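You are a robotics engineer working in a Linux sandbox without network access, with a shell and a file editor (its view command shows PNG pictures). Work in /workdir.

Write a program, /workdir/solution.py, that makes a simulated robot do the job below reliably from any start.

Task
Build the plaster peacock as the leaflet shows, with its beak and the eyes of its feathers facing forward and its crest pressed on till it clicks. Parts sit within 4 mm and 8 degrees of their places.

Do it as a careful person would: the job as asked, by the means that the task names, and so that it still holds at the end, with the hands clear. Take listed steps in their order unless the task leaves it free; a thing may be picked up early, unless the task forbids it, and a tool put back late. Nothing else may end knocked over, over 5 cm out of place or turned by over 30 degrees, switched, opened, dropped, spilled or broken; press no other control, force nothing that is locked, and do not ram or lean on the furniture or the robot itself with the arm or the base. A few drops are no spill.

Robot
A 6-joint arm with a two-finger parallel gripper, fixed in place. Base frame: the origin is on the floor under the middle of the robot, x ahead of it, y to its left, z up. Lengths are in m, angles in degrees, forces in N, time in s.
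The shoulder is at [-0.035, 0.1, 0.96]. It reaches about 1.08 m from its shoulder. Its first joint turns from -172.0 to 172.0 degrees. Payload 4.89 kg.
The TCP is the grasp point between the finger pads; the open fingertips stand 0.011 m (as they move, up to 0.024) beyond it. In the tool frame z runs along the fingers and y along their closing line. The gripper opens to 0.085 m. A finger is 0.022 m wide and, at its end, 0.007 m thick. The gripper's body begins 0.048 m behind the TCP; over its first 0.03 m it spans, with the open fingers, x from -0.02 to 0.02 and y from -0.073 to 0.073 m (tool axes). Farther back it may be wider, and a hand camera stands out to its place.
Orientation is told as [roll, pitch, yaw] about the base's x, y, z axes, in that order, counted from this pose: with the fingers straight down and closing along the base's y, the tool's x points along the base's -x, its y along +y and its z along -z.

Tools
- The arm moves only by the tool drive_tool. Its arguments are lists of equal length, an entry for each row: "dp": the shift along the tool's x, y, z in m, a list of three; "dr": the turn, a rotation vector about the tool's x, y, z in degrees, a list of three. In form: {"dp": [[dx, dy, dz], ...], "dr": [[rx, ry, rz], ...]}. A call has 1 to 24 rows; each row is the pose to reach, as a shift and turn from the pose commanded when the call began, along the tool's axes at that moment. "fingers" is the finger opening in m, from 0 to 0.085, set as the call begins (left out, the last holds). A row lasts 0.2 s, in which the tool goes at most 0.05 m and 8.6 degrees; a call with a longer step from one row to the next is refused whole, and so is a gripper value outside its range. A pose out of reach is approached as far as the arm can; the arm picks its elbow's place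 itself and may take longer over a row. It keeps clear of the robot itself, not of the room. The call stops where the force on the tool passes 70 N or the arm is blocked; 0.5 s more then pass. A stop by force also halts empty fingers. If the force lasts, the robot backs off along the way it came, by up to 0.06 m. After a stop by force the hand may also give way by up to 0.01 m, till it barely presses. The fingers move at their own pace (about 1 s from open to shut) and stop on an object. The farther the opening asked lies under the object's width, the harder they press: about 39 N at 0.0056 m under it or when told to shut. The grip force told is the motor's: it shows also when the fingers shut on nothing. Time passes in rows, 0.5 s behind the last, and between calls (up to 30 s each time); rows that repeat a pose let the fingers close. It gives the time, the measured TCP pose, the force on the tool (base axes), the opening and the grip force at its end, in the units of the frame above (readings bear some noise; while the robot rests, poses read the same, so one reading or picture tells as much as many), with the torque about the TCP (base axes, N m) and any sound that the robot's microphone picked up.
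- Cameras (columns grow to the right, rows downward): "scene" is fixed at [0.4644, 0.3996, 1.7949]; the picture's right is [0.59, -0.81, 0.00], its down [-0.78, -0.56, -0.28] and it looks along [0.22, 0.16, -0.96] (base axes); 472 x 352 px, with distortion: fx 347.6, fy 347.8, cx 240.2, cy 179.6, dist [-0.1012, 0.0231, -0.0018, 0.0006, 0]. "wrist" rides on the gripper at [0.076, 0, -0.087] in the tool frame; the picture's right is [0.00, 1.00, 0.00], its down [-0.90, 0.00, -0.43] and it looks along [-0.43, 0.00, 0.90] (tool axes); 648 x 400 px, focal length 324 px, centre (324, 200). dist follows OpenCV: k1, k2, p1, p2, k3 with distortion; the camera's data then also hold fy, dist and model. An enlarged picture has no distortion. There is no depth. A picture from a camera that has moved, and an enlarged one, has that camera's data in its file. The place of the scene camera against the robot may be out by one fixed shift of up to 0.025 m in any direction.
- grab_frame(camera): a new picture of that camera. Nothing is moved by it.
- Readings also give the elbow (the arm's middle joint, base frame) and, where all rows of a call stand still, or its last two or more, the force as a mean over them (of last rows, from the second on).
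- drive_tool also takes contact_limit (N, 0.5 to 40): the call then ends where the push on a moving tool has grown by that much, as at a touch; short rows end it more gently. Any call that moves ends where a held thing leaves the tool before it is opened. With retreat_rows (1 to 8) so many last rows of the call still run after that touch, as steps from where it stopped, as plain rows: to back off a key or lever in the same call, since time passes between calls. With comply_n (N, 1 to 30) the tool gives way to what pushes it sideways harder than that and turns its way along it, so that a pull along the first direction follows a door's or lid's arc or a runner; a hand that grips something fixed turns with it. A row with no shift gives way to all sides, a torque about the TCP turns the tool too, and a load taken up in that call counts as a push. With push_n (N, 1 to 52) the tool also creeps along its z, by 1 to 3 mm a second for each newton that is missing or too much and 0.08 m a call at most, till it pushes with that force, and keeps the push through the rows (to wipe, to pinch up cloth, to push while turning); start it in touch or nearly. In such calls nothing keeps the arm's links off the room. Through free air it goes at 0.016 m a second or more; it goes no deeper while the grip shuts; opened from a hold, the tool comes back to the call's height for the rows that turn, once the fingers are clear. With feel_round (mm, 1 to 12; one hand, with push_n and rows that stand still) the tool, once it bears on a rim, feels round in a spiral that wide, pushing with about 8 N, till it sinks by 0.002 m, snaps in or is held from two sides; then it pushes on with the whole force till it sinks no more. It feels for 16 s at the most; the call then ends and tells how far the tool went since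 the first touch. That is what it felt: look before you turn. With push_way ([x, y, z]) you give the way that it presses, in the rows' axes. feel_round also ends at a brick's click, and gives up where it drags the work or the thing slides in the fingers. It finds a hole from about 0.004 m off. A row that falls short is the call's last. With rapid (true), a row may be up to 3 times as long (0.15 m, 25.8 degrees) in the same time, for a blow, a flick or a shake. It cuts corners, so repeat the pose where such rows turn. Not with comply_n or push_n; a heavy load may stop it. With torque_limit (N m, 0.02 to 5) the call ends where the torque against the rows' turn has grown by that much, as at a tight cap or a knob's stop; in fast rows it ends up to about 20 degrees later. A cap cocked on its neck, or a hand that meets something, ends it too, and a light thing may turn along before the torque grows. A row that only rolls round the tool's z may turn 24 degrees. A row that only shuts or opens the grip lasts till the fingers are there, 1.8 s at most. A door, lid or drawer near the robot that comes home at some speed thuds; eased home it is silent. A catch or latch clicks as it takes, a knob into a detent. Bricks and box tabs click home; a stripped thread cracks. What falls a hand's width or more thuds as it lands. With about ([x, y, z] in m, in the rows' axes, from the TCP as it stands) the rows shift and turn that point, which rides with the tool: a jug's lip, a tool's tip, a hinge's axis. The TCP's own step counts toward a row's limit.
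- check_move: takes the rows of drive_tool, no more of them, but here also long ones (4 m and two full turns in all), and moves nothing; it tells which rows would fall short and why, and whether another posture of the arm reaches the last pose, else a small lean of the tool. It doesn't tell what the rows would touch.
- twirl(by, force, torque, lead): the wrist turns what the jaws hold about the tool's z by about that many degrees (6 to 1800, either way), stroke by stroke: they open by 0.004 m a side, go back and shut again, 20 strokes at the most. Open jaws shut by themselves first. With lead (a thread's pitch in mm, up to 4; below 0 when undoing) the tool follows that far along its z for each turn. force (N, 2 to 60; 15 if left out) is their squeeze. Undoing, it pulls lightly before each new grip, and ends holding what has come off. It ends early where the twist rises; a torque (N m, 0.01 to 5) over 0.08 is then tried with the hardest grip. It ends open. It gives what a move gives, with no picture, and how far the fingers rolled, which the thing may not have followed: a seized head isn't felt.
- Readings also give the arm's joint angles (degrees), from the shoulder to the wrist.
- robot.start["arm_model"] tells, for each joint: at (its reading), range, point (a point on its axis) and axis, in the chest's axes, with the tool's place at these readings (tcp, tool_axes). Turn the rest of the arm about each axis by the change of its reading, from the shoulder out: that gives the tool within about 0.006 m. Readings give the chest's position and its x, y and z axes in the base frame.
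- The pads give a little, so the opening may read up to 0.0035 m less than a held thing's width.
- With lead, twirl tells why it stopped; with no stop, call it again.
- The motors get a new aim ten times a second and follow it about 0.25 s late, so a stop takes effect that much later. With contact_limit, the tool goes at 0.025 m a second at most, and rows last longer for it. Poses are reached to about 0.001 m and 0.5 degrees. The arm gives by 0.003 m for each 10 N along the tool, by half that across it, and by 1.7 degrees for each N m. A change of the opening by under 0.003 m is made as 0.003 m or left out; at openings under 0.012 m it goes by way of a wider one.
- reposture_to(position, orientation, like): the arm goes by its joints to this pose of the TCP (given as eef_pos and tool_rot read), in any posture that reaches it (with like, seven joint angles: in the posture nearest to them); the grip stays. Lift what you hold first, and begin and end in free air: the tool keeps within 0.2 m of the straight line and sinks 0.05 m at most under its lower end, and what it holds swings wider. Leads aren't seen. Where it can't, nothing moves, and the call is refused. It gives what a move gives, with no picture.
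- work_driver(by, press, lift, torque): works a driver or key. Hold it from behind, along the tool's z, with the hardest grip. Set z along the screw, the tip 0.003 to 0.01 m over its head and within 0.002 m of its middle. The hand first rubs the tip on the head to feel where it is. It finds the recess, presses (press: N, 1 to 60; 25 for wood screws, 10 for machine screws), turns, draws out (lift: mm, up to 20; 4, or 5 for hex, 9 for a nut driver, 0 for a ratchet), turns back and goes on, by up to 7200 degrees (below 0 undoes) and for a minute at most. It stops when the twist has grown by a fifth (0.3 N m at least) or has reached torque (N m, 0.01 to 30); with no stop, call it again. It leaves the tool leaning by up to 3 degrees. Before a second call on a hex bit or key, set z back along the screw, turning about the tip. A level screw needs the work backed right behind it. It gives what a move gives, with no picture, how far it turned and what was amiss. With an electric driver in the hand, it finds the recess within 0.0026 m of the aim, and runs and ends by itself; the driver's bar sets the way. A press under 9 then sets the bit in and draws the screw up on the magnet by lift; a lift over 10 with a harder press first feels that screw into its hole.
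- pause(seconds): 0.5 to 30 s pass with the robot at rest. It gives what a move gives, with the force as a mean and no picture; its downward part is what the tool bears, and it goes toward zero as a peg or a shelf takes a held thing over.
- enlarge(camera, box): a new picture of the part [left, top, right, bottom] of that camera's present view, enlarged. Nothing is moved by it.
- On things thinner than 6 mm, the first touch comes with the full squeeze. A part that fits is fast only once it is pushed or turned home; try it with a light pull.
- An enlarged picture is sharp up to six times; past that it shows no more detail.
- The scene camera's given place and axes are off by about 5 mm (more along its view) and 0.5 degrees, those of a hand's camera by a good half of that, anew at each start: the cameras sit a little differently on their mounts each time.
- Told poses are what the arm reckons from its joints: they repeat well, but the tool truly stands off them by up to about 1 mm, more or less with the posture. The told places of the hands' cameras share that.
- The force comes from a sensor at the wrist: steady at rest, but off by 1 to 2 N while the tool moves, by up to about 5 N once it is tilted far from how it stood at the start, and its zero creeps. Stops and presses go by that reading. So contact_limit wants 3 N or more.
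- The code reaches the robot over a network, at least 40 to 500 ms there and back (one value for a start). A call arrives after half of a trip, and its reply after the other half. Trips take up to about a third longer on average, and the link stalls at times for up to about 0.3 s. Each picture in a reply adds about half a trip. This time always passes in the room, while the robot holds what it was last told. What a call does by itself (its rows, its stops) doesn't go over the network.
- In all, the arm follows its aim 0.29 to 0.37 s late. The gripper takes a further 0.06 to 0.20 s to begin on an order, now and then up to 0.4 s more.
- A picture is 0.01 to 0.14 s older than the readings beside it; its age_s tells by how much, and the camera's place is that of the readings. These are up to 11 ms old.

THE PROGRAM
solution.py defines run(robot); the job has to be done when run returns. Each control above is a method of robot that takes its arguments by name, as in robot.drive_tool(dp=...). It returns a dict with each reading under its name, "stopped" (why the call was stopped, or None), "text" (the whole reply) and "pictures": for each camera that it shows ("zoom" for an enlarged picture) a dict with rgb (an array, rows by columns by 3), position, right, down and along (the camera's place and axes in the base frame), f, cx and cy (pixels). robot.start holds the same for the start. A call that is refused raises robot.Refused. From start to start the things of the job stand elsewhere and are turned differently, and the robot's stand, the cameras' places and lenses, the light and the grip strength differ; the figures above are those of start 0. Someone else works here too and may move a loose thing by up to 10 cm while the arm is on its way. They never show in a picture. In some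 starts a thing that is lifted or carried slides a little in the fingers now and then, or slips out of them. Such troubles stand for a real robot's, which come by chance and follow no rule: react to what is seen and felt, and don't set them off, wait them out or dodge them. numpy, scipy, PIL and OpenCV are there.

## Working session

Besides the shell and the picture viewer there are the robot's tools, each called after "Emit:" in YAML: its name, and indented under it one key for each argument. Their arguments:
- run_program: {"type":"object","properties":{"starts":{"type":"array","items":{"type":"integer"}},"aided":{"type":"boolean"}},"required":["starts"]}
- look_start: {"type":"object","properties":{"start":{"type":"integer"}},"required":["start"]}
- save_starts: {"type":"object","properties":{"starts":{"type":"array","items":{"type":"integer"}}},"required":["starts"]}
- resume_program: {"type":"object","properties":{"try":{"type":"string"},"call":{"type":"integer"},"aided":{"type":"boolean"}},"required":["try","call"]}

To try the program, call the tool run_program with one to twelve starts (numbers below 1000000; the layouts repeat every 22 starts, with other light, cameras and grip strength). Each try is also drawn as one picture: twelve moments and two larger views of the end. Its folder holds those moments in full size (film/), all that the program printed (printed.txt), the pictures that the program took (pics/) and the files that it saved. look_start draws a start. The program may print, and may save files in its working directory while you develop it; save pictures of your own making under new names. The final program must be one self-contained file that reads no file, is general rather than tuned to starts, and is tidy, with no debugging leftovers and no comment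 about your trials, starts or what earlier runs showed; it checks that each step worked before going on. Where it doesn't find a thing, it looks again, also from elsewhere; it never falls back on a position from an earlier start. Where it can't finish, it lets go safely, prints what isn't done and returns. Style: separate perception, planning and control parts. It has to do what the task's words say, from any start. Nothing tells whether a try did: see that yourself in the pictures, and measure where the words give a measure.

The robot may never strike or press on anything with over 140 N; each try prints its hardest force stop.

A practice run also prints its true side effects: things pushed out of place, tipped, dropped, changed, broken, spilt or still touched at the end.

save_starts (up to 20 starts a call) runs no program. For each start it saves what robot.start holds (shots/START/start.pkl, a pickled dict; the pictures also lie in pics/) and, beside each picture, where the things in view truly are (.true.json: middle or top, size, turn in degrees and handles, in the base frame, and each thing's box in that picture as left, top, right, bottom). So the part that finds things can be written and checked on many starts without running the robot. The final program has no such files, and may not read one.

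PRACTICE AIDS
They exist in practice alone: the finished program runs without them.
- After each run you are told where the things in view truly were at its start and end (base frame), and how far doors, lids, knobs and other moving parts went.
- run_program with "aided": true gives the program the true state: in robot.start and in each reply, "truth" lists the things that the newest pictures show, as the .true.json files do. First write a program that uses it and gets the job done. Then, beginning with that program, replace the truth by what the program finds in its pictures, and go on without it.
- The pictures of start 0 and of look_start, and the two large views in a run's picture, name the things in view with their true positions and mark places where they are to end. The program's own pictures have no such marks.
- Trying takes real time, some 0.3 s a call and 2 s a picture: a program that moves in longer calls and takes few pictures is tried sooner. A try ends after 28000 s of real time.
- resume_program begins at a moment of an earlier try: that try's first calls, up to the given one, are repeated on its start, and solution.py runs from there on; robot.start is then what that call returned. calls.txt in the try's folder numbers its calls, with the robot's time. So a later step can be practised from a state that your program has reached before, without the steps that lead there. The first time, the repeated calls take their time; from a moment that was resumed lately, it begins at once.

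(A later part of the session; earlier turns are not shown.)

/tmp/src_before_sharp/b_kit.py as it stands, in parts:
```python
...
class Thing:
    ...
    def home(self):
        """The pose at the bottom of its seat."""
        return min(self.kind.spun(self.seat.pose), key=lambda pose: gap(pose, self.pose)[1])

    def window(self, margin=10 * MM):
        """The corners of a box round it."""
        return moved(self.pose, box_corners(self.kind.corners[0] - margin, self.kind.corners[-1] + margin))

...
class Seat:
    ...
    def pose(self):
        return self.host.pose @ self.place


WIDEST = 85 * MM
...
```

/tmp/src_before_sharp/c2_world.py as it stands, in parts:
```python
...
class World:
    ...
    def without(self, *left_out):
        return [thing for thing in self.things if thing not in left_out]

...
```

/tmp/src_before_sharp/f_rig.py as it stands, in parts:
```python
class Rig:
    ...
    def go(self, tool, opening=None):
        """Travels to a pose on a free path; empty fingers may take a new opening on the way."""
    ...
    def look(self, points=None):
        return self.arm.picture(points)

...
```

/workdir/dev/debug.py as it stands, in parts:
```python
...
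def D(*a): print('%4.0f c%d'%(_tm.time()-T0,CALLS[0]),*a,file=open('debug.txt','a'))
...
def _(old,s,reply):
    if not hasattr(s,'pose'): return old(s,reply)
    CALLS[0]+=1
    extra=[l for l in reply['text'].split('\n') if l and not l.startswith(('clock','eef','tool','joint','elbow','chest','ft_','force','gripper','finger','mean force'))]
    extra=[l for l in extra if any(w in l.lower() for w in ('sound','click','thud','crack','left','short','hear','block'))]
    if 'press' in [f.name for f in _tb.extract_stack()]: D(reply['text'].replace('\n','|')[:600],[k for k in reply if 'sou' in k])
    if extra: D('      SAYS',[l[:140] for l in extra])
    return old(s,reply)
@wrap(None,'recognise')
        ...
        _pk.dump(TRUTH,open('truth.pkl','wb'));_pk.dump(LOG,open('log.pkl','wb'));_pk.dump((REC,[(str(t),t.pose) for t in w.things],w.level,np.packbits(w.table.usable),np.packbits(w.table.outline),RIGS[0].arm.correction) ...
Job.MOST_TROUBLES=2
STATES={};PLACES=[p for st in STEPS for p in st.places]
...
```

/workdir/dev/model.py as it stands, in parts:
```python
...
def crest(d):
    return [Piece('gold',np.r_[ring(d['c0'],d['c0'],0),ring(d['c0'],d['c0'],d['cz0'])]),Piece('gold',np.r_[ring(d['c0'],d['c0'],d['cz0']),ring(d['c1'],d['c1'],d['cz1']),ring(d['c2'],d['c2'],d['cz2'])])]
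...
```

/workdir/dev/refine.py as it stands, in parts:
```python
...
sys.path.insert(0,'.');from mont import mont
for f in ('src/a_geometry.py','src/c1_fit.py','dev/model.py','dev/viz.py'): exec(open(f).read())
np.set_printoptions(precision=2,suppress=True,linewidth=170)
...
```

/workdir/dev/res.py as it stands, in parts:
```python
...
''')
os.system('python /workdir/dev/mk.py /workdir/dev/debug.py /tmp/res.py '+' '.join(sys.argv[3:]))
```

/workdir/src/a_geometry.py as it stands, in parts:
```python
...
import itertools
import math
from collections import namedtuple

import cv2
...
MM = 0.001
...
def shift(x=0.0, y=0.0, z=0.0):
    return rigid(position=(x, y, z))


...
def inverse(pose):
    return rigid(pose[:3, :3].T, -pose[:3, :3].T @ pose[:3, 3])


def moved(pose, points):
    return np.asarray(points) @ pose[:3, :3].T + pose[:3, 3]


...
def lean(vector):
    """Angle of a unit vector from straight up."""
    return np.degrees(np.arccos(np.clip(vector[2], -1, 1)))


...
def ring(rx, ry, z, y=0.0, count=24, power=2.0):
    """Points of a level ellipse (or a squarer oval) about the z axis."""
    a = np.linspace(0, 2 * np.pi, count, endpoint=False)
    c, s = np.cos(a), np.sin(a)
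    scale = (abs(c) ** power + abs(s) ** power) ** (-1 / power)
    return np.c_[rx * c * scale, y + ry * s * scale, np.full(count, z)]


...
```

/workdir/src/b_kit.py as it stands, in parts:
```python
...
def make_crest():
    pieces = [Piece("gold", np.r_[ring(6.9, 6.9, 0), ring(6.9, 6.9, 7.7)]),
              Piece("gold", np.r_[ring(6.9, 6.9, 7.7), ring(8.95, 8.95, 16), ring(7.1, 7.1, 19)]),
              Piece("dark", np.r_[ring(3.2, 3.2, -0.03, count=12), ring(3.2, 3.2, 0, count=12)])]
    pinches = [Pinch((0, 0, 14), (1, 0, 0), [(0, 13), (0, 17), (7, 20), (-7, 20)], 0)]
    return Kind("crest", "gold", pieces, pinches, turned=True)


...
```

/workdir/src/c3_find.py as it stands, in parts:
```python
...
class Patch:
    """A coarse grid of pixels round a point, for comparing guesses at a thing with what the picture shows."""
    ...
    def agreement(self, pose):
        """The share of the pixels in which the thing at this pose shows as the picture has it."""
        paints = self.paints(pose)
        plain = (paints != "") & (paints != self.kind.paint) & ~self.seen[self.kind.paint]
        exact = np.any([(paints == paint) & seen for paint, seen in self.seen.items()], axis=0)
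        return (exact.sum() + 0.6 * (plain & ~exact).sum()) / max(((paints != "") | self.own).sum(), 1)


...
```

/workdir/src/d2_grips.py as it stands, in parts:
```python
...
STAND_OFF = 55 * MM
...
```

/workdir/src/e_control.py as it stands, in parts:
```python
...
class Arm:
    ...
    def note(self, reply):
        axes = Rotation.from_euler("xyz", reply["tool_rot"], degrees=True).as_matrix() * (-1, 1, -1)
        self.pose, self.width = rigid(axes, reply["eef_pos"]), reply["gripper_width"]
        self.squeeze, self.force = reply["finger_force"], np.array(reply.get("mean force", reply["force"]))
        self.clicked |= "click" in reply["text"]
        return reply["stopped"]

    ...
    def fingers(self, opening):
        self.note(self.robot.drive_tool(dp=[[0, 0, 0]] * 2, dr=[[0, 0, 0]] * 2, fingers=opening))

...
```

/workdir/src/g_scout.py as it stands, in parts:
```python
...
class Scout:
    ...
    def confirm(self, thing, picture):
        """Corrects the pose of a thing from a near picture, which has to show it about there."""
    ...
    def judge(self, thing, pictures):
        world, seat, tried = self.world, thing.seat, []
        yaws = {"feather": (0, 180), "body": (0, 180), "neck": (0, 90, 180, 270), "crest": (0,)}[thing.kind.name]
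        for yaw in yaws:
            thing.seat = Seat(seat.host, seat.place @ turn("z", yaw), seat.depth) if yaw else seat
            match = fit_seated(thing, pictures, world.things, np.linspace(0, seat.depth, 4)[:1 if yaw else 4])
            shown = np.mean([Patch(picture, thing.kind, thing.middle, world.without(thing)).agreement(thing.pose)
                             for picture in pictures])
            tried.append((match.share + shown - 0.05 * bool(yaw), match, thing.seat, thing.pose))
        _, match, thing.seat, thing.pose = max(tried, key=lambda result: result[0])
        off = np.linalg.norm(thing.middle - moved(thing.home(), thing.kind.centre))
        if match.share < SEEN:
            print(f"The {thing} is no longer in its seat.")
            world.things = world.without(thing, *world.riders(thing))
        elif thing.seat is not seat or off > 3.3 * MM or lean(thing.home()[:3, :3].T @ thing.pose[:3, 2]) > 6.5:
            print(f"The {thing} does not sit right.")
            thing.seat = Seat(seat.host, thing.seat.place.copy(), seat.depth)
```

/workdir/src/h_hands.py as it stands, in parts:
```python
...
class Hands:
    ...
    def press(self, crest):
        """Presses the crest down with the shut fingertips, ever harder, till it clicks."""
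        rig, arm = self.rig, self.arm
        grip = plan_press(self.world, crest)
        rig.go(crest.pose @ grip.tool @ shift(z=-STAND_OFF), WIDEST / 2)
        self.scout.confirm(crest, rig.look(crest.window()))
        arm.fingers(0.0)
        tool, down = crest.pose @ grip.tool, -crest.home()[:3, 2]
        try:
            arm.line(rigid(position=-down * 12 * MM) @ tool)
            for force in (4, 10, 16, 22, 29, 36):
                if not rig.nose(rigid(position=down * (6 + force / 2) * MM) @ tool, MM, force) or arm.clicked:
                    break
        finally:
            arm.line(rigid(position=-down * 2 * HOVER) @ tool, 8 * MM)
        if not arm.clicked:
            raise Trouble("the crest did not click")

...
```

View /workdir/m0.png

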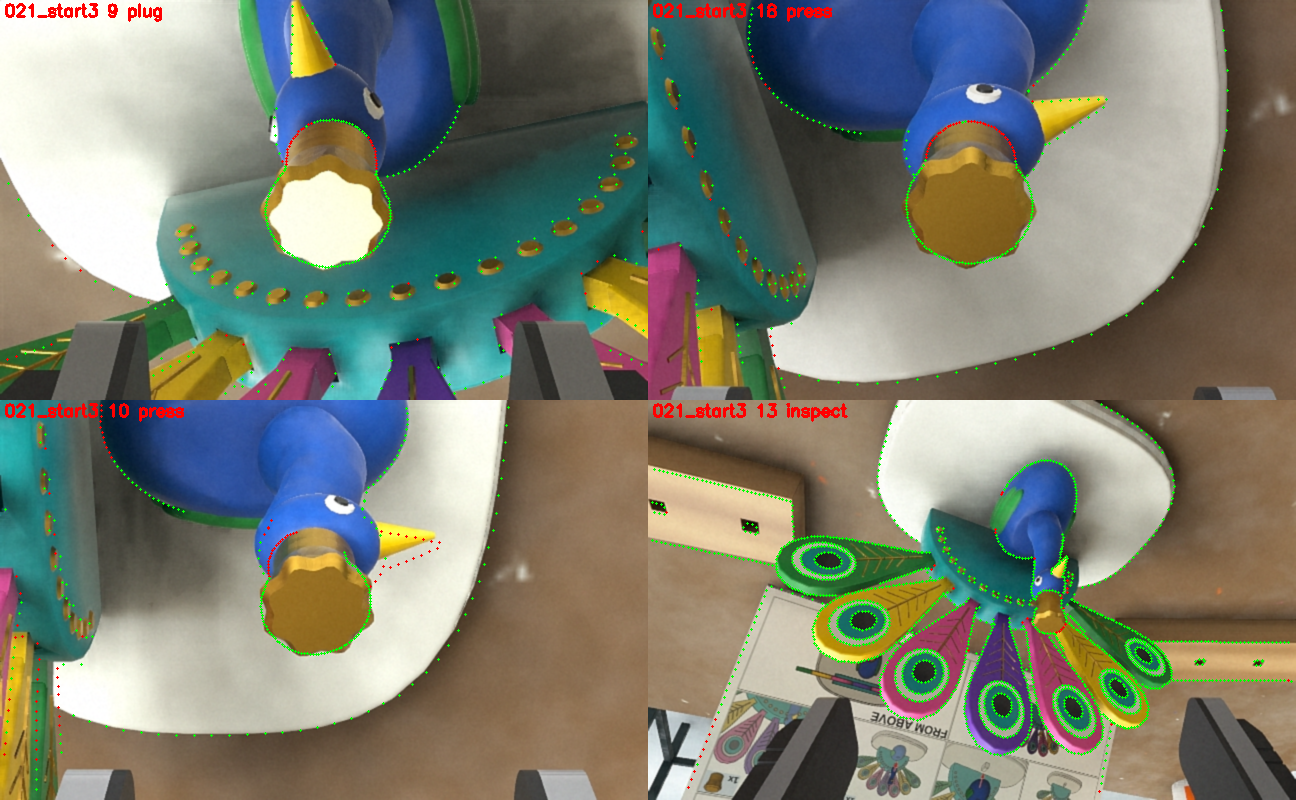

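```bash
cd /workdir && python - <<'E'
import re
def sub(f,a,b):
    s=open(f).read(); assert s.count(a)==1,(f,a,s.count(a)); open(f,'w').write(s.replace(a,b))
sub('src/e_control.py','''        self.clicked |= "click" in reply["text"]
''','''        self.clicked |= bool(re.search("heard:.*(snap|click)", reply["text"]))
''')
sub('src/a_geometry.py','import math\n','import math\nimport re\n')
sub('src/b_kit.py','ring(8.95, 8.95, 16), ring(7.1, 7.1, 19)]),','ring(8.95, 8.95, 16), ring(7.1, 7.1, 19)], slack=0.4 * MM),')
sub('src/h_hands.py','''        rig.go(crest.pose @ grip.tool @ shift(z=-STAND_OFF), WIDEST / 2)
        self.scout.confirm(crest, rig.look(crest.window()))
        arm.fingers(0.0)
        tool, down = crest.pose @ grip.tool, -crest.home()[:3, 2]
''','''        tool, down = crest.pose @ grip.tool, -crest.home()[:3, 2]
        rig.go(tool @ shift(z=-STAND_OFF), WIDEST / 2)
        arm.fingers(0.0)
''')
sub('src/h_hands.py','(4, 10, 16, 22, 29, 36)','(5, 14, 20, 27, 35)')
sub('src/g_scout.py','''            shown = np.mean([Patch(picture, thing.kind, thing.middle, world.without(thing)).agreement(thing.pose)
                             for picture in pictures])
            tried.append((match.share + shown - 0.05 * bool(yaw), match, thing.seat, thing.pose))
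        _, match, thing.seat, thing.pose = max(tried, key=lambda result: result[0])
        off = np.linalg.norm(thing.middle - moved(thing.home(), thing.kind.centre))
''','''            tried.append((match.evidence - 15 * bool(yaw), match, thing.seat, thing.pose))
        _, match, thing.seat, thing.pose = max(tried, key=lambda result: result[0])
        off = inverse(thing.home()) @ thing.pose
''')
sub('src/g_scout.py','''elif thing.seat is not seat or off > 3.3 * MM or lean(thing.home()[:3, :3].T @ thing.pose[:3, 2]) > 6.5:''','''elif thing.seat is not seat or np.linalg.norm(off[:3, 3]) > 3.5 * MM or lean(off[:3, 2]) > 7:''')
sub('dev/debug.py','''    if 'press' in [f.name for f in _tb.extract_stack()]: D(reply['text'].replace('\\n','|')[:600],[k for k in reply if 'sou' in k])
''','')
sub('dev/debug.py','MOST_TROUBLES=2','MOST_TROUBLES=4')
E
python dev/mk.py dev/debug.py; cat src/d1_motion.py; cat dev/t10.py | head -40
```

```text
# ============================================================================
# Planning: the arm's joints, clearances and paths
# ============================================================================

SHOULDER = np.array([0.06, 0.0, 0.96])
UPPER_ARM, FOREARM, SIDE_STEP, WRIST, TOOL = 0.425, 0.392, 0.134, 0.1, 0.242
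FLANGE = rigid([[-1, 0, 0], [0, 0, 1], [0, 1, 0]])
JOINT_RANGES = np.array([(-165, -90, 16, -60, 25, -171), (165, 107, 150, 265, 155, 171)])
AMPLE = 20 * MM


def joints_for(tool, slack=0.0):
    """The joint angles, elbow up, that put the tool there; None where it is out of reach."""
    wrist = tool[:3, 3] - TOOL * tool[:3, 2] - SHOULDER
    span = math.hypot(wrist[0], wrist[1])
    if span < 1.5 * SIDE_STEP:
        return None
    pan = math.degrees(math.atan2(wrist[1], wrist[0]) - math.asin(SIDE_STEP / span))
    back = turn("z", -pan)[:3, :3]
    axes, wrist = back @ tool[:3, :3], back @ wrist
    pitch, swing = math.atan2(-axes[0, 2], -axes[2, 2]), math.acos(min(max(axes[1, 2], -1), 1))
    out, up = wrist[0] - WRIST * math.cos(pitch), wrist[2] + WRIST * math.sin(pitch)
    cosine = (out ** 2 + up ** 2 - UPPER_ARM ** 2 - FOREARM ** 2) / (2 * UPPER_ARM * FOREARM)
    if abs(cosine) > 1:
        return None
    elbow = math.acos(cosine)
    lift = math.atan2(out, up) - math.atan2(FOREARM * math.sin(elbow), UPPER_ARM + FOREARM * cosine)
    side = np.array([math.cos(pitch), 0, -math.sin(pitch)]) @ axes
    joints = np.r_[pan, np.degrees([lift, elbow, lift + elbow - pitch, swing, math.atan2(side[1], -side[0])])]
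    return joints if ((joints > JOINT_RANGES[0] - slack) & (joints < JOINT_RANGES[1] + slack)).all() else None


def arm_line(joints):
    """Points along the middle of the arm, from the shoulder to the wrist."""
    lift, fore, pitch = np.radians([joints[1], joints[1] + joints[2], joints[1] + joints[2] - joints[3]])
    links = [(0, 0, 0), (UPPER_ARM * np.sin(lift), 0, UPPER_ARM * np.cos(lift)),
             (FOREARM * np.sin(fore), 0, FOREARM * np.cos(fore)), (0, SIDE_STEP, 0),
             (WRIST * np.cos(pitch), 0, -WRIST * np.sin(pitch))]
    return SHOULDER + moved(turn("z", joints[0]), np.cumsum(links, axis=0))


def tool_at(joints):
    return (rigid(position=arm_line(joints)[-1]) @ turn("z", joints[0]) @ turn("y", joints[1] + joints[2] - joints[3])
            @ turn("x", -joints[4]) @ turn("y", joints[5]) @ FLANGE @ shift(z=TOOL))


def box_distances(points, boxes):
    """From each point to the nearest of the boxes."""
    outside = np.maximum(np.maximum(boxes[0] - points[:, None], points[:, None] - boxes[1]), 0)
    return np.sqrt(np.einsum("ijk,ijk->ij", outside, outside).min(1))


class Room:
    """The table and the things on it, for telling how far the arm keeps off them (AMPLE at most)."""

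    CELL = 24 * MM

    def __init__(self, things, level):
        self.level = level
        self.points = np.vstack([[(0, 0, -1)]] + [moved(thing.pose, thing.kind.skin) for thing in things])
        grid = np.floor(self.points / self.CELL)
        _, first, self.cell_of = np.unique(grid @ (1e6, 1e3, 1), return_index=True, return_inverse=True)
        self.cells = (grid[first] + 0.5) * self.CELL

    def tree(self):
        return cKDTree(self.points)

    def over_table(self, tool, opening):
        """The pads may come nearer to the table than the rest of the hand."""
        low, high = hand_boxes(round(opening, 3))
        lowest = np.minimum(low * tool[2, :3], high * tool[2, :3]).sum(1) + tool[2, 3] - self.level
        return min(AMPLE, lowest[2:].min(), 2 * lowest[:2].min() + 2 * MM)

    def round_hand(self, tool, opening):
        boxes, back = hand_boxes(round(opening, 3)), inverse(tool)
        cells = moved(back, self.cells)
        close = np.linalg.norm(cells - (0.01, 0, -0.08), axis=1) < 0.19
        close[close] = box_distances(cells[close], boxes) < AMPLE + self.CELL * 0.87
        near = moved(back, self.points[close[self.cell_of]])
        return box_distances(near, boxes).min(initial=self.over_table(tool, opening))

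    def round_arm(self, tool, joints):
        line = np.r_[arm_line(joints)[1:], moved(tool, [(0, 0, -0.2)])]
        links, offsets = np.diff(line, axis=0), self.cells[:, None] - line[:-1]
        shares = np.clip((offsets * links).sum(2) / (links * links).sum(1), 0, 1)
        nearest = np.linalg.norm(offsets - shares[..., None] * links, axis=2).min()
        return min(nearest - self.CELL / 2, line[:, 2].min() - self.level) - 0.068

    def round_thing(self, kind, pose):
        """Leaves the table out."""
        return min(AMPLE, self.tree.query(moved(pose, kind.skin), distance_upper_bound=AMPLE)[0].min())

    def hides(self, point, eye):
        """Whether something stands in the line of sight to a point on a thing."""
        line = point + np.outer(np.arange(0.025, 0.15, 2 * MM), unit(eye - point))
        return self.tree.query(line, distance_upper_bound=AMPLE)[0].min() < 3.5 * MM

    def round_robot(self, joints, opening, load=None):
        """`load` is the kind of a held thing and its pose in the tool frame."""
        tool = tool_at(joints)
        free = min(self.round_hand(tool, opening), self.round_arm(tool, joints))
        if load and free > 0:
            kind, pose = load[0], tool @ load[1]
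            free = min(free, self.round_thing(kind, pose), moved(pose, kind.points)[:, 2].min() - self.level)
        return free


def joint_rows(start, end, stride):
    """Joint angles on the straight way between two postures; the tool moves `stride` at most from each to the next."""
    tools = [tool_at(joints) for joints in np.linspace(start, end, 7)]
    longest = max(max(far, angle * 0.0054) for far, angle in map(gap, tools, tools[1:]))
    return np.linspace(start, end, int(6.3 * longest / stride) + 2)[1:]


def raised(tool, height):
    """The posture with the tool that much higher, drawn in toward the shoulder as far as need be."""
    inward = unit((SHOULDER - tool[:3, 3]) * (1, 1, 0))
    postures = (joints_for(rigid(position=UP * height + inward * draw) @ tool, 5) for draw in np.arange(0, 0.3, 0.02))
    return next((joints for joints in postures if joints is not None), None)


def plan_path(room, start, goal, opening, load=None):
    """The postures to pass on the way between two poses of the tool, the goal's last.

    The way keeps well off all things, and an empty hand crosses high, as far as that can be had.
    """
    ends = [joints_for(start, 12), joints_for(goal, 3)]
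    if ends[0] is None or ends[1] is None:
        raise NoWay("a pose is out of reach")
    tight = [(tool[:3, 3], room.round_robot(joints, opening, load)) for tool, joints in zip((start, goal), ends)]

    def clear(*postures):
        for joints in (row for a, b in zip(postures, postures[1:]) for row in joint_rows(a, b, 14 * MM)):
            at = tool_at(joints)[:3, 3]
            if at[2] < room.level + floor and min(math.dist(at[:2], end[:2]) for end, _ in tight) > 0.07:
                return False
            need = min(margin, *(0.7 * free + margin * 5 * math.dist(at, end) for end, free in tight)) - MM
            if room.round_robot(joints, opening, load) < need:
                return False
        return True

    def escapes(tool, end):
        for back, height in itertools.product((0, 0.04, 0.09), (0, 0.04, 0.08, 0.13, 0.2, 0.3)):
            way = [raised(tool @ shift(z=-back), up) for up in sorted({0, height})]
            if all(joints is not None for joints in way) and (not back or margin < AMPLE) and clear(end, *way):
                yield 1.2 * back + height, way

    for margin, floor in ((AMPLE, 0.0 if load else 0.15), (12 * MM, 0.0), (6 * MM, 0.0)):
        if clear(*ends):
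            return ends[1:]
        ways = [sorted(escapes(tool, end), key=lambda way: way[0]) for tool, end in zip((start, goal), ends)]
        for (_, out), (_, home) in sorted(itertools.product(*ways), key=lambda pair: pair[0][0] + pair[1][0]):
            if clear(out[-1], home[-1]):
                return [*out, *home[::-1], ends[1]]
        for (_, out), (_, home) in itertools.product(ways[0][-2:], ways[1][-2:]):
            above = [np.r_[way[-1][0], -5, 90, 85, 90, way[-1][5]] for way in (out, home)]
            if clear(out[-1], *above, home[-1]):
                return [*out, *above, *home[::-1], ends[1]]
    raise NoWay("no free path")


def view_pose(target, distance, bearing, tilt, roll=0.0):
    """The tool pose whose camera looks at the target along a bearing, `tilt` degrees from straight down."""
    camera = standing(*target, bearing) @ turn("y", 180 - tilt) @ turn("z", 90 + roll) @ shift(z=-distance)
    return camera @ inverse(CAMERA)


def around_shoulder(reach, azimuth, height):
    return moved(standing(*SHOULDER[:2], height, azimuth), (reach, 0, 0))


def overviews(azimuth, level):
    """Three high views that cover the table within reach, round a direction from the shoulder."""
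    for side in (-1, 0, 1):
        target = around_shoulder(0.9, azimuth + 17 * side, level)
        sight = target - around_shoulder(0.42, azimuth + 30 * side, level + 0.53)
        yield view_pose(target, np.linalg.norm(sight), heading(sight), lean(-unit(sight)))


def close_views(azimuth, level):
    """Steeper views, from other sides, into what the overviews leave hidden."""
    for reach, side, swing in ((0.85, 0, 0), (0.85, 22, -45), (0.85, -22, 45), (0.85, -22, -25), (0.85, 22, 25),
                               (0.62, 35, 0), (0.62, 0, 0), (0.62, -35, 0), (0.8, 0, 70), (0.8, 0, -70)):
        yield view_pose(around_shoulder(reach, azimuth + side, level), 0.42, azimuth + side + swing, 24)


def calibration_views(target):
    """Views of a point from several sides and distances, two of them rolled."""
    azimuth = heading(target - SHOULDER)
    for distance, swing, tilt, roll in ((0.25, 0, 30, 0), (0.3, -60, 35, 0), (0.4, 0, 35, -80), (0.3, 60, 35, 0),
                                        (0.3, 0, 30, 80)):
        yield view_pose(target, distance, azimuth + swing, tilt, roll)


def inspection_views(plinth):
    """Views of the peacock, those from its front first."""
    target, backward = moved(plinth.pose, (0, 0.02, 0.11)), heading(plinth.pose[:, 1])
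    for swing, tilt, rolls in ((25, 50, [0]), (-25, 50, [0]), (0, 35, [0, 180]), (55, 40, [0, 180]), (-55, 40, [0, 180]),
                               (155, 45, [0]), (-155, 45, [0]), (90, 30, [0]), (-90, 30, [0]), (180, 15, [0])):
        poses = [view_pose(target, 0.3, backward + swing, tilt, roll) for roll in rolls]
        yield next((pose for pose in poses if joints_for(pose) is not None), poses[0])
exec(open('/workdir/dev/t8.py').read())
from multiprocessing import Pool
def one(s):
    log,REC,w=load(s);out=[]
    for i,n,point,level,others in REC:
        if n=='plinth': continue
        p=as_picture(log[i]);k=kind_of(n);others=[Thing(kind_of(a),b) for a,b in others]
        t,sc=recognise(k,p,point,level,others)
        near=min(w.all_of(k),key=lambda o:np.linalg.norm(o.middle-t.middle))
        d=np.linalg.norm(near.middle-t.middle);a=0 if k is CREST and t.pose[2,2]>.9 else gap(near.pose,t.pose)[1]
        out.append((s,i,n,sc,d*1e3,a))
    return out
with Pool(2) as P: R=sum(P.map(one,range(22)),[])
for n in sorted({r[2] for r in R}):
    good=[r for r in R if r[2]==n and r[4]<6 and r[5]<8];bad=[r for r in R if r[2]==n and r not in good]
    print(n,'good',np.sort([r[3] for r in good])[:8],len(good))
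    print('    bad',[(r[0],r[1],round(r[3],2),round(r[4]),round(r[5])) for r in sorted(bad,key=lambda r:-r[3]) if r[3]>.5 or r[4]<40][:10])
```

Emit:
run_program:
  starts: [110,111,118,124]
  aided: true

```text
start 110: the program ran to its end; ended at 586 s after 323 calls; force stops 0; side effects: none; picture: runs/022_start110/film.png
truly, at the start (base frame, m): peacock plinth middle [0.581, 0.662, 0.788], turned -147.0 degrees; peacock body middle [0.485, 0.512, 0.761], turned -152.0 degrees; peacock neck middle [0.914, 0.383, 0.784], turned -160.0 degrees; green tail feather middle [0.363, 0.737, 0.81], turned -51.0 degrees; yellow tail feather middle [0.701, 0.405, 0.81], turned -47.0 degrees; pink tail feather middle [0.287, 0.83, 0.81], turned -51.0 degrees; purple tail feather middle [0.742, 0.361, 0.81], turned -47.0 degrees; pink tail feather middle [0.661, 0.449, 0.81], turned -47.0 degrees; yellow tail feather middle [0.401, 0.691, 0.81], turned -51.0 degrees; green tail feather middle [0.325, 0.784, 0.81], turned -51.0 degrees; peacock crest middle [0.749, 0.622, 0.749], turned 162.0 degrees
truly, at the end (base frame, m): peacock plinth middle [0.549, 0.633, 0.788], turned -39.0 degrees; peacock body middle [0.542, 0.624, 0.784], turned -40.0 degrees; peacock neck middle [0.531, 0.612, 0.832], turned -40.0 degrees; green tail feather middle [0.508, 0.72, 0.821], turned -39.0 degrees; yellow tail feather middle [0.626, 0.626, 0.848], turned -39.0 degrees; pink tail feather middle [0.547, 0.688, 0.866], turned -39.0 degrees; purple tail feather middle [0.576, 0.668, 0.872], turned -37.0 degrees; pink tail feather middle [0.604, 0.644, 0.866], turned -39.0 degrees; yellow tail feather middle [0.525, 0.707, 0.848], turned -39.0 degrees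; green tail feather middle [0.643, 0.612, 0.821], turned -39.0 degrees; peacock crest middle [0.535, 0.616, 0.879], turned -43.0 degrees
The peacock is built.

start 111: the program ran to its end; ended at 821 s after 370 calls; force stops 0; side effects: none; picture: runs/022_start111/film.png
truly, at the start (base frame, m): peacock plinth middle [0.538, 0.635, 0.788], turned 55.0 degrees; peacock body middle [0.273, 0.686, 0.761], turned -19.0 degrees; peacock neck middle [0.398, 0.479, 0.784], turned -66.0 degrees; green tail feather middle [0.376, 0.78, 0.81], turned -79.0 degrees; yellow tail feather middle [0.811, 0.419, 0.81], turned -38.0 degrees; pink tail feather middle [0.353, 0.898, 0.81], turned -79.0 degrees; purple tail feather middle [0.859, 0.382, 0.81], turned -38.0 degrees; pink tail feather middle [0.764, 0.457, 0.81], turned -38.0 degrees; yellow tail feather middle [0.387, 0.721, 0.81], turned -79.0 degrees; green tail feather middle [0.365, 0.839, 0.81], turned -79.0 degrees; peacock crest middle [0.558, 0.473, 0.749], turned 68.0 degrees
truly, at the end (base frame, m): peacock plinth middle [0.491, 0.57, 0.788], turned -8.0 degrees; peacock body middle [0.49, 0.559, 0.784], turned -8.0 degrees; peacock neck middle [0.487, 0.542, 0.832], turned -8.0 degrees; green tail feather middle [0.412, 0.624, 0.821], turned -8.0 degrees; yellow tail feather middle [0.562, 0.602, 0.848], turned -8.0 degrees; pink tail feather middle [0.462, 0.617, 0.866], turned -8.0 degrees; purple tail feather middle [0.497, 0.611, 0.872], turned -8.0 degrees; pink tail feather middle [0.533, 0.607, 0.866], turned -8.0 degrees; yellow tail feather middle [0.433, 0.621, 0.848], turned -8.0 degrees; green tail feather middle [0.583, 0.6, 0.821], turned -8.0 degrees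; peacock crest middle [0.488, 0.548, 0.879], turned -151.0 degrees
Trouble: the plinth is not where it was.
The peacock is built.

start 118: the program ran to its end; ended at 1032 s after 630 calls; force stops 0; side effects: none; picture: runs/022_start118/film.png
truly, at the start (base frame, m): peacock plinth middle [0.569, 0.575, 0.788], turned -54.0 degrees; peacock body middle [0.467, 0.479, 0.761], turned -139.0 degrees; peacock neck middle [0.801, 0.482, 0.749], turned 149.0 degrees; green tail feather middle [0.389, 0.739, 0.81], turned -50.0 degrees; yellow tail feather middle [0.788, 0.374, 0.81], turned -38.0 degrees; pink tail feather middle [0.312, 0.83, 0.81], turned -50.0 degrees; purple tail feather middle [0.836, 0.337, 0.81], turned -38.0 degrees; pink tail feather middle [0.741, 0.411, 0.81], turned -38.0 degrees; yellow tail feather middle [0.428, 0.693, 0.81], turned -50.0 degrees; green tail feather middle [0.351, 0.784, 0.81], turned -50.0 degrees; peacock crest middle [0.741, 0.266, 0.749], turned -104.0 degrees; drying block middle [0.37, 0.762, 0.755], turned -50.0 degrees
truly, at the end (base frame, m): peacock plinth middle [0.57, 0.576, 0.788], turned -54.0 degrees; peacock body middle [0.467, 0.479, 0.761], turned -139.0 degrees; peacock neck middle [0.801, 0.482, 0.749], turned 149.0 degrees; green tail feather middle [0.655, 0.531, 0.821], turned -54.0 degrees; yellow tail feather middle [0.565, 0.653, 0.848], turned -54.0 degrees; pink tail feather middle [0.582, 0.629, 0.866], turned -54.0 degrees; purple tail feather middle [0.856, 0.16, 0.755], turned 144.0 degrees; pink tail feather middle [0.627, 0.572, 0.867], turned -54.0 degrees; yellow tail feather middle [0.642, 0.548, 0.848], turned -54.0 degrees; green tail feather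 middle [0.551, 0.672, 0.822], turned -54.0 degrees; peacock crest middle [0.741, 0.266, 0.749], turned -104.0 degrees
Trouble: the green feather does not find its seat.
Trouble: the green feather does not find its seat.
Trouble: the green feather does not find its seat.
Trouble: the green feather does not find its seat.
Trouble: the purple feather does not find its seat.
Trouble: the purple feather does not find its seat.
Not done: purple feather, body, neck, crest.

start 124: the program ran to its end; ended at 1176 s after 592 calls; force stops 0; side effects: none; picture: runs/022_start124/film.png
truly, at the start (base frame, m): peacock plinth middle [0.531, 0.759, 0.788], turned -43.0 degrees; peacock body middle [0.39, 0.695, 0.761], turned 78.0 degrees; peacock neck middle [0.718, 0.476, 0.784], turned -110.0 degrees; green tail feather middle [0.292, 0.847, 0.81], turned -30.0 degrees; yellow tail feather middle [0.78, 0.547, 0.81], turned -49.0 degrees; pink tail feather middle [0.188, 0.907, 0.81], turned -30.0 degrees; purple tail feather middle [0.82, 0.502, 0.81], turned -49.0 degrees; pink tail feather middle [0.74, 0.592, 0.81], turned -49.0 degrees; yellow tail feather middle [0.344, 0.818, 0.81], turned -30.0 degrees; green tail feather middle [0.24, 0.877, 0.81], turned -30.0 degrees; peacock crest middle [0.652, 0.683, 0.749], turned -8.0 degrees
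truly, at the end (base frame, m): peacock plinth middle [0.546, 0.626, 0.788], turned -43.0 degrees; peacock body middle [0.39, 0.695, 0.761], turned 78.0 degrees; peacock neck middle [0.718, 0.476, 0.784], turned -110.0 degrees; green tail feather middle [0.511, 0.716, 0.821], turned -43.0 degrees; yellow tail feather middle [0.527, 0.701, 0.848], turned -43.0 degrees; pink tail feather middle [0.548, 0.682, 0.866], turned -43.0 degrees; purple tail feather middle [0.291, 0.848, 0.81], turned 150.0 degrees; pink tail feather middle [0.601, 0.633, 0.866], turned -43.0 degrees; yellow tail feather middle [0.622, 0.613, 0.848], turned -43.0 degrees; green tail feather middle [0.638, 0.599, 0.821], turned -43.0 degrees; peacock crest middle [0.773, 0.358, 0.749], turned -114.0 degrees
Trouble: the green feather is not where it was.
Trouble: the purple feather does not find its seat.
Trouble: the purple feather does not find its seat.
Trouble: the purple feather does not find its seat.
Trouble: the purple feather does not find its seat.
Not done: purple feather, body, neck, crest.
```

```bash
cd /workdir; cut -c1-190 runs/022_start118/debug.txt | grep -v "fit_seated .* feather.*#" | awk '/^ *[0-9]+ c[0-9]+ +#\[[0-9]+, [0-9]+/ {next} {print}' | head -130
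```

```text
   0 c0 STOCK
  14 c6   #1 recognise plinth 0.74 at [574.  568.3 786.4] yaw -55 up 1.00
  69 c28   #16 recognise neck 0.77 at [802.5 478.  748.9] yaw 150 up -0.02
  77 c32   #19 recognise purple feather 0.77 at [836.2 337.4 810.1] yaw -38 up 1.00
  85 c35   missing [] blocks 2 corr [ 3.6  2.1  0.1 -0.1  0.3  0.3]
 101 c35 TAKE green feather 2 [388.6 738.8 810. ]
 120 c39     #[22] on_table block 0.97/114 [ 0.1  1.   0.  -0.  -0.   0. ]  TRUE [ 0.4 -0.4 -0.1] tilt 0/0.0
 122 c40     #[23] fit_seated green feather 0.97/33 [ 0.  -0.1  0.4  0.3 -0.1 -0.3]  TRUE [ 0.3 -0.1 -0.5] tilt 0/0.3
 131 c44   close_on green feather cost 0.22 tool [  -4.1   -0.3  105.3   31.3    0.  -177.3] w 8.0/8.7 sq 32
 139 c46     #[24] fit_held green feather 0.90/79 [ 9.3 -1.2 -0.   0.2 -5.3 -1.3]  TRUE [-3.   0.6  0. ] tilt 0/5.4
 139 c46 PUT green feather 2
 159 c52     #[27] fit_held green feather 0.91/86 [-6.8  0.1 -0.2  0.2  4.2 -1.3]  TRUE [-0.4  1.5  0.3] tilt 6/4.3
 159 c52     #[25] on_table block 0.92/90 [-0.1 -0.6 -0.   0.  -0.  -0. ]  TRUE [ 0.   0.1 -0.1] tilt 0/0.0
 163 c53     nose 4 False off [-0.4 -0.1 26.8 -0.   0.2 -0.5] F [-0.4  0.5  1.4] sq 32
 165 c54     #[28] fit_held green feather 0.87/86 [ 0.2  0.1 -0.3  0.1  0.2 -0.5]  TRUE [-0.6  1.2  0.5] tilt 2/0.4
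 165 c54     #[28] on_table block 0.90/59 [-0.3 -0.6 -0.   0.  -0.   0.4]  TRUE [ 0.3  0.7 -0.1] tilt 0/0.0
 168 c55     nose 4 False off [-0.1 -0.1 22.3 -0.  -0.1  0. ] F [-0.8  0.2  1.4] sq 32
 179 c57     nose 5 True off [ 0.7  0.5 -0.7  0.2 -0.2  0. ] F [-0.5  0.4  2.5] sq 32
 183 c58     nose 7 False off [ 0.8  0.6 -0.8  0.2 -0.3 -0.1] F [-1.2  0.2  7.8] sq 32
 189 c61     #[29] fit_seated green feather 0.91/44 [ 0.1  0.5 -1.  -0.  -0.   2.9]  TRUE [-1.7  0.7  0.9] tilt 0/0.1
 190 c61 TAKE green feather 2 [693.  447.5 809.1]
 195 c63     #[30] on_table block 1.00/109 [ 0.6 -0.3  0.1  0.   0.1 -0. ]  TRUE [-0.3  1.  -0.2] tilt 0/0.1
 196 c64     #[31] fit_seated green feather 0.95/88 [-0.1  0.4 -1.4  0.   0.9  2.9]  TRUE [-3.2  1.1  1. ] tilt 0/0.9
 204 c68   close_on green feather cost 0.27 tool [   0.    -0.3   94.    46.6    0.  -173.9] w 8.0/8.7 sq 30
 210 c70     #[32] fit_held green feather 0.82/108 [ 5.1 -1.  -3.3  0.1 -4.2 -0.9]  TRUE [-3.   0.5  5.8] tilt 0/2.9
 210 c70 PUT green feather 2
 224 c75     #[34] fit_held green feather 0.85/110 [-3.2  0.   4.2  0.   2.3 -0.2]  TRUE [-1.4  0.9  1.6] tilt 63/62.2
 224 c75     #[33] on_table plinth 1.00/142 [-0.7 -0.9 -0.1  0.   0.   0.1]  TRUE [-0.2  0.1 -0. ] tilt 0/0.1
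 228 c76     nose 4 False off [ 0.4  0.3 30.4 -0.2  0.1  0.1] F [ 1.3 -1.3 -0.1] sq 30
 230 c77     #[35] fit_held green feather 0.87/105 [-0.8  0.   0.5 -0.   0.2  0.2]  TRUE [-1.4  1.1  0.5] tilt 61/60.3
 230 c77     #[35] on_table plinth 1.00/95 [ 0.1 -0.  -0.2  0.   0.1  0.2]  TRUE [-0.4  0.1  0.1] tilt 0/0.1
 233 c78     nose 4 False off [-0.2 -0.3 27.2  0.1  0.1 -0.4] F [ 2.  -0.5  0.3] sq 30
 245 c80     nose 5 True off [ 0.4  0.8 -1.5  0.  -0.   0.1] F [ 2.2 -0.3  0. ] sq 30
 248 c81     nose 7 False off [ 0.3  0.4 -1.6 -0.  -0.1  0.2] F [ 3.3 -0.8  4.7] sq 30
 253 c84     #[36] fit_seated green feather 1.00/88 [-0.5  0.   0.3 -0.2  2.6 -0. ]  TRUE [-0.7  0.7 -1.2] tilt 63/62.7
 253 c84 TAKE green feather 1 [350.3 785.2 810.1]
 259 c87     #[37] on_table block 1.00/107 [ 0.8 -0.2  0.   0.  -0.   0. ]  TRUE [-0.3 -0.3 -0.1] tilt 0/0.0
 260 c88     #[38] fit_seated green feather 0.97/32 [-0.2 -0.6 -1.3 -0.1  0.8 -0. ]  TRUE [-0.1  0.4  1.2] tilt 0/0.8
 267 c92   close_on green feather cost 0.10 tool [   0.    -0.3  106.    -0.     0.  -180. ] w 8.0/8.7 sq 30
 272 c94     #[39] fit_held green feather 0.72/40 [ 1.4 -0.4  1.7  0.2 -1.1 -0. ]  TRUE [-0.5  0.6 -0.4] tilt 0/0.2
 272 c94 PUT green feather 1
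 292 c99     #[41] fit_held green feather 0.97/34 [ 1.5 -0.1 -3.7  0.2 -1.2 -0.4]  TRUE [-0.1 -0.   3.1] tilt 0/1.2
 292 c99     #[40] on_table block 0.90/139 [ 0.5  0.   0.1  0.  -0.  -0. ]  TRUE [-0.9 -0.3 -0.2] tilt 0/0.0
 295 c100     nose 4 False off [-0.1 -1.  27.3 -0.2 -0.1  0.1] F [0.  0.4 0.2] sq 30
 296 c101     #[42] fit_held green feather 0.97/33 [ 0.1  0.1 -1.7  0.2  0.8 -0.2]  TRUE [-1.   0.6  4.1] tilt 1/0.7
 297 c101     #[42] on_table block 0.96/68 [ 0.1  0.1  0.   0.  -0.  -0.3]  TRUE [-1.  -0.4 -0.2] tilt 0/0.0
 299 c102     nose 4 False off [ 0.   0.6 23.3 -0.   0.1  0.2] F [-0.1 -0.3 -0.1] sq 30
 304 c103     nose 5 True off [-0.3  0.5 15.3 -0.   0.2  0.2] F [-0.7 -0.6  1.2] sq 30
 305 c104     #[43] fit_held green feather 0.82/65 [ 4.  -0.4  0.4 -0.5 -4.8  0.1]  TRUE [ 0.3  1.1 -0.3] tilt 1/4.6
 305 c104     #[43] on_table block 0.85/62 [-0.3  0.1  0.   0.   0.   0. ]  TRUE [-0.7 -0.5 -0.2] tilt 0/0.0
 308 c105     nose 8 False off [ 4.2  0.8 23.9 -0.4 -4.7  0.2] F [ 0.1  0.3 -0.1] sq 30
 311 c106     nose 4 False off [ 0.2 -0.1 23.3  0.3 -0.1 -0.3] F [-0.2 -0.7  0.2] sq 31
 314 c107     nose 5 True off [-0.1 -0.1 20.2  0.3 -0.1 -0.3] F [-0.5 -0.6  1.4] sq 30
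 317 c108     nose 8 False off [ 0.2 -0.1 24.   0.3 -0.1 -0.3] F [-0.3 -0.4  0.2] sq 30
 319 c109     nose 4 False off [ 0.3 -1.1 22.7 -0.3  0.4  0.1] F [-0.2 -0.1  0.6] sq 30
 323 c110     nose 5 True off [ 0.3 -1.  19.9 -0.3  0.4  0.1] F [-0.1 -0.4  1.3] sq 30
 325 c111     nose 8 False off [ 0.4 -0.  23.6 -0.3  0.4  0.1] F [-0.3 -0.2 -0.2] sq 30
 327 c112     nose 4 False off [-1.   0.4 23.3  0.3 -0.2  0.2] F [ 0.4 -0.   0.4] sq 31
 330 c113     nose 5 True off [-1.1  0.1 20.2  0.3 -0.2  0.2] F [ 0.5 -0.5  1.6] sq 30
 333 c114     nose 8 False off [-1.1 -0.1 23.7  0.3 -0.2  0.2] F [ 0.3 -0.3  0.6] sq 30
 335 c115     nose 4 False off [ 0.7  1.1 23.6 -0.2 -0.2 -0.4] F [ 0.3 -0.6  0.5] sq 31
 337 c116     nose 5 True off [ 0.7  1.2 20.1 -0.2 -0.2 -0.4] F [-0.6 -0.9  1.2] sq 30
 339 c117     nose 8 False off [ 0.8  1.2 23.9 -0.2 -0.2 -0.4] F [ 0.6 -0.4  0.3] sq 30
 341 c118     nose 4 False off [-0.7 -1.  23.3  0.3  0.4  0.3] F [ 0.2 -0.1  0.1] sq 30
 343 c119     nose 5 True off [-0.6 -1.1 19.9  0.2  0.4  0.3] F [-0.3 -0.2  1. ] sq 31
 345 c120     nose 8 False off [-0.6 -1.1 23.7  0.2  0.4  0.3] F [-0.6 -0.5  0.6] sq 31
 348 c121     nose 4 False off [ 2.3 -0.8 23.5 -0.2 -0.1  0.2] F [ 0.2 -0.7 -0.4] sq 30
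 350 c122     nose 5 True off [ 2.5 -0.3 19.7 -0.2 -0.1  0.2] F [-0.6 -0.5  1.6] sq 30
 352 c123     nose 8 False off [ 2.5 -0.4 23.7 -0.2 -0.1  0.2] F [-0.3 -0.3 -0.2] sq 30
 355 c124     nose 4 False off [-1.7  0.1 22.5  0.3 -0.1 -0.2] F [-0.  -0.4  0.3] sq 30
 357 c125     nose 5 True off [-1.9  0.4 20.3  0.2 -0.1 -0.2] F [-0.3 -0.8  0.7] sq 30
 360 c126     nose 8 False off [-1.5  0.6 23.8  0.3 -0.1 -0.2] F [-0.2 -0.4 -0.3] sq 30
 361 c127     nose 4 False off [-0.3  2.1 22.8 -0.1  0.2  0.1] F [-0.1 -0.3  0.6] sq 31
 365 c128     nose 5 True off [-1.2  2.1 20.2 -0.1  0.3  0.1] F [-0.1 -0.2  1.2] sq 30
 367 c129     nose 8 False off [-0.6  2.1 24.2 -0.1  0.2  0.1] F [ 0.2 -1.   0.3] sq 30
 369 c130     nose 4 False off [-0.4 -2.5 22.9 -0.1  0.2  0.1] F [-0.2 -0.2 -0.5] sq 31
 372 c131     nose 5 True off [-0.2 -2.2 20.  -0.1  0.2  0.1] F [-0.4 -0.   1.5] sq 30
 374 c132     nose 8 False off [-0.4 -2.3 23.7 -0.1  0.2  0.1] F [-0.4 -0.2  0.1] sq 31
 374 c132 TROUBLE the green feather does not find its seat
 378 c133     nose 12 False off [-0.7 -2.6 45.5 -0.1  0.2  0.1] F [-0.4 -0.  -0.6] sq 30
 378 c133 STOCK
 434 c151   #54 recognise neck 0.80 at [803.1 484.3 749. ] yaw 150 up -0.02
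 453 c159   missing [] blocks 2 corr [ 3.6  2.1  0.1 -0.1  0.3  0.3]
 453 c159 PUT green feather 1
 471 c164     #[62] fit_held green feather 0.94/35 [-5.1  0.8 -2.   0.5  3.7 -0.6]  TRUE [1.3 0.3 2.3] tilt 5/3.7
 471 c164     #[61] on_table block 0.77/140 [ 0.9  1.   0.  -0.   0.  -0.2]  TRUE [-1.  -0.5 -0.1] tilt 0/0.0
 475 c165     nose 4 False off [ 0.5 -0.4 27.2 -0.2 -0.2  0. ] F [ 0.2 -0.3 -0. ] sq 30
 476 c166     #[63] fit_held green feather 0.85/34 [ 0.2  0.1 -0.1  0.   0.8  0.6]  TRUE [-0.5  0.4  1.8] tilt 2/0.6
 476 c166     #[63] on_table block 0.94/68 [-0.  -0.1  0.2  0.  -0.1  0.1]  TRUE [-0.9 -0.3 -0.3] tilt 0/0.1
 479 c167     nose 4 False off [ 0.1  0.6 22.8  0.2  0.1 -0.1] F [ 0.2 -0.3 -0.2] sq 30
 483 c168     nose 5 True off [ 0.6  0.7 16.   0.2 -0.  -0.1] F [ 0.7 -0.7 -0.3] sq 30
 484 c169     #[64] fit_held green feather 0.79/73 [ 9.4 -0.9  0.7 -0.7 -7.4 -0.1]  TRUE [-2.1  0.3 -2.2] tilt 1/7.4
 484 c169     #[64] on_table block 0.86/69 [ 0.   0.3 -0.   0.  -0.  -0.2]  TRUE [-1.  -0.6 -0.1] tilt 0/0.0
 487 c170     nose 8 False off [10.  -0.4 24.6 -0.4 -7.3 -0. ] F [-0.2  0.1 -0.3] sq 30
 489 c171     nose 4 False off [-0.1 -0.2 23.9  0.1 -0.1  0. ] F [-0.9 -0.6  0.7] sq 30
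 492 c172     nose 5 True off [ 0.  -0.1 21.6  0.1 -0.1  0. ] F [-0.1 -0.9  1.3] sq 30
 494 c173     nose 8 False off [ 0.2 -0.  24.9  0.1 -0.1  0. ] F [ 0.1 -0.6  0.1] sq 31
 496 c174     nose 4 False off [ 1.1  0.1 23.8  0.1 -0.1  0. ] F [ 0.3 -0.6 -0.2] sq 30
 499 c175     nose 5 True off [ 1.1  0.1 21.6  0.1 -0.1  0. ] F [-0.3 -0.7  0.7] sq 31
 500 c176     nose 8 False off [ 1.4  0.  25.   0.1 -0.1  0. ] F [-0.2 -0.7 -0.1] sq 30
 502 c177     nose 4 False off [-1.6  0.7 23.4  0.1 -0.1  0. ] F [-0.6 -0.9  0.5] sq 30
 505 c178     nose 5 True off [-1.4  0.4 21.8  0.1  0.  -0.1] F [-0.2 -0.7  1.2] sq 30
 508 c179     nose 8 False off [-1.3  0.3 25.3 -0.  -0.1 -0.1] F [ 0.7 -0.7  0.1] sq 30
 510 c180     nose 4 False off [-0.2  1.3 23.3 -0.  -0.1 -0.1] F [-0.4 -0.9  0.8] sq 31
 512 c181     nose 5 True off [-0.5  1.3 21.8 -0.   0.  -0.1] F [-0.6 -0.5  1.4] sq 30
 514 c182     nose 8 False off [-0.1  1.2 25.2 -0.  -0.1 -0.1] F [ 0.1 -0.7  0.5] sq 30
 516 c183     nose 4 False off [ 0.  -1.5 23.3 -0.  -0.1 -0.1] F [-0.5 -0.5  0.7] sq 30
 519 c184     nose 5 True off [-0.1 -1.6 21.7 -0.   0.  -0.1] F [ 0.2 -0.6  1.7] sq 30
 521 c185     nose 8 False off [ 0.4 -1.8 25.3 -0.  -0.1 -0.1] F [ 0.1 -0.5  0.9] sq 30
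 523 c186     nose 4 False off [ 1.5  0.4 22.7 -0.   0.4 -0.1] F [-0.1 -0.8  0.6] sq 30
 525 c187     nose 5 True off [ 1.5  0.6 21.6 -0.   0.5 -0.1] F [-0.2 -1.2  1.3] sq 30
 528 c188     nose 8 False off [ 1.8  0.2 25.  -0.   0.4 -0.1] F [ 0.1 -0.2  0.3] sq 30
 530 c189     nose 4 False off [-2.4  0.1 22.9 -0.  -0.1  0.4] F [ 0.1 -0.2  0.6] sq 30
 533 c190     nose 5 True off [-2.5  0.1 21.5 -0.   0.   0.4] F [ 0.3 -0.3  1.4] sq 31
 536 c191     nose 8 False off [-2.2  0.3 25.5 -0.  -0.1  0.4] F [ 0.2 -0.3  0.3] sq 30
 538 c192     nose 4 False off [-0.3  2.3 23.1 -0.  -0.1 -0.1] F [-0.6 -1.   0.2] sq 30
 540 c193     nose 5 True off [-0.3  1.9 21.6 -0.   0.  -0.1] F [ 0.2 -0.8  1.4] sq 31
 543 c194     nose 8 False off [ 0.3  1.8 25.6 -0.  -0.1 -0.1] F [-0.4 -0.5  0. ] sq 30
 545 c195     nose 4 False off [ 0.2 -2.7 22.6 -0.  -0.1 -0.1] F [-0.2 -0.4  0.7] sq 31
 547 c196     nose 5 True off [ 0.6 -2.7 21.7 -0.  -0.1 -0.1] F [-0.5 -1.   1.1] sq 30
 549 c197     nose 8 False off [-0.8 -3.  25.5 -0.  -0.1 -0.1] F [-0.4  0.   0.6] sq 30
 549 c197 TROUBLE the green feather does not find its seat
 552 c198     nose 12 False off [-0.1 -2.8 45.4 -0.  -0.1 -0.1] F [-0.  -0.4 -0.2] sq 30
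 552 c198 STOCK
 608 c216   #75 recognise neck 0.82 at [802.8 484.  748.9] yaw 150 up -0.02
 628 c225   missing [] blocks 2 corr [ 3.6  2.1  0.1 -0.1  0.3  0.3]
 628 c225 PUT green feather 1
 646 c230     #[84] fit_held green feather 0.88/64 [-4.8  0.4 -1.8  0.3  2.7 -0.6]  TRUE [ 0.3  0.4 -0.1] tilt 8/2.7
 646 c230     #[83] on_table block 0.77/132 [ 1.   1.2  0.  -0.   0.  -0.2]  TRUE [-1.  -0.7 -0.2] tilt 0/0.0
 649 c231     nose 4 False off [ 0.3 -1.  27.  -0.3 -0.   0.1] F [ 0.1 -0.2  0.3] sq 31
```

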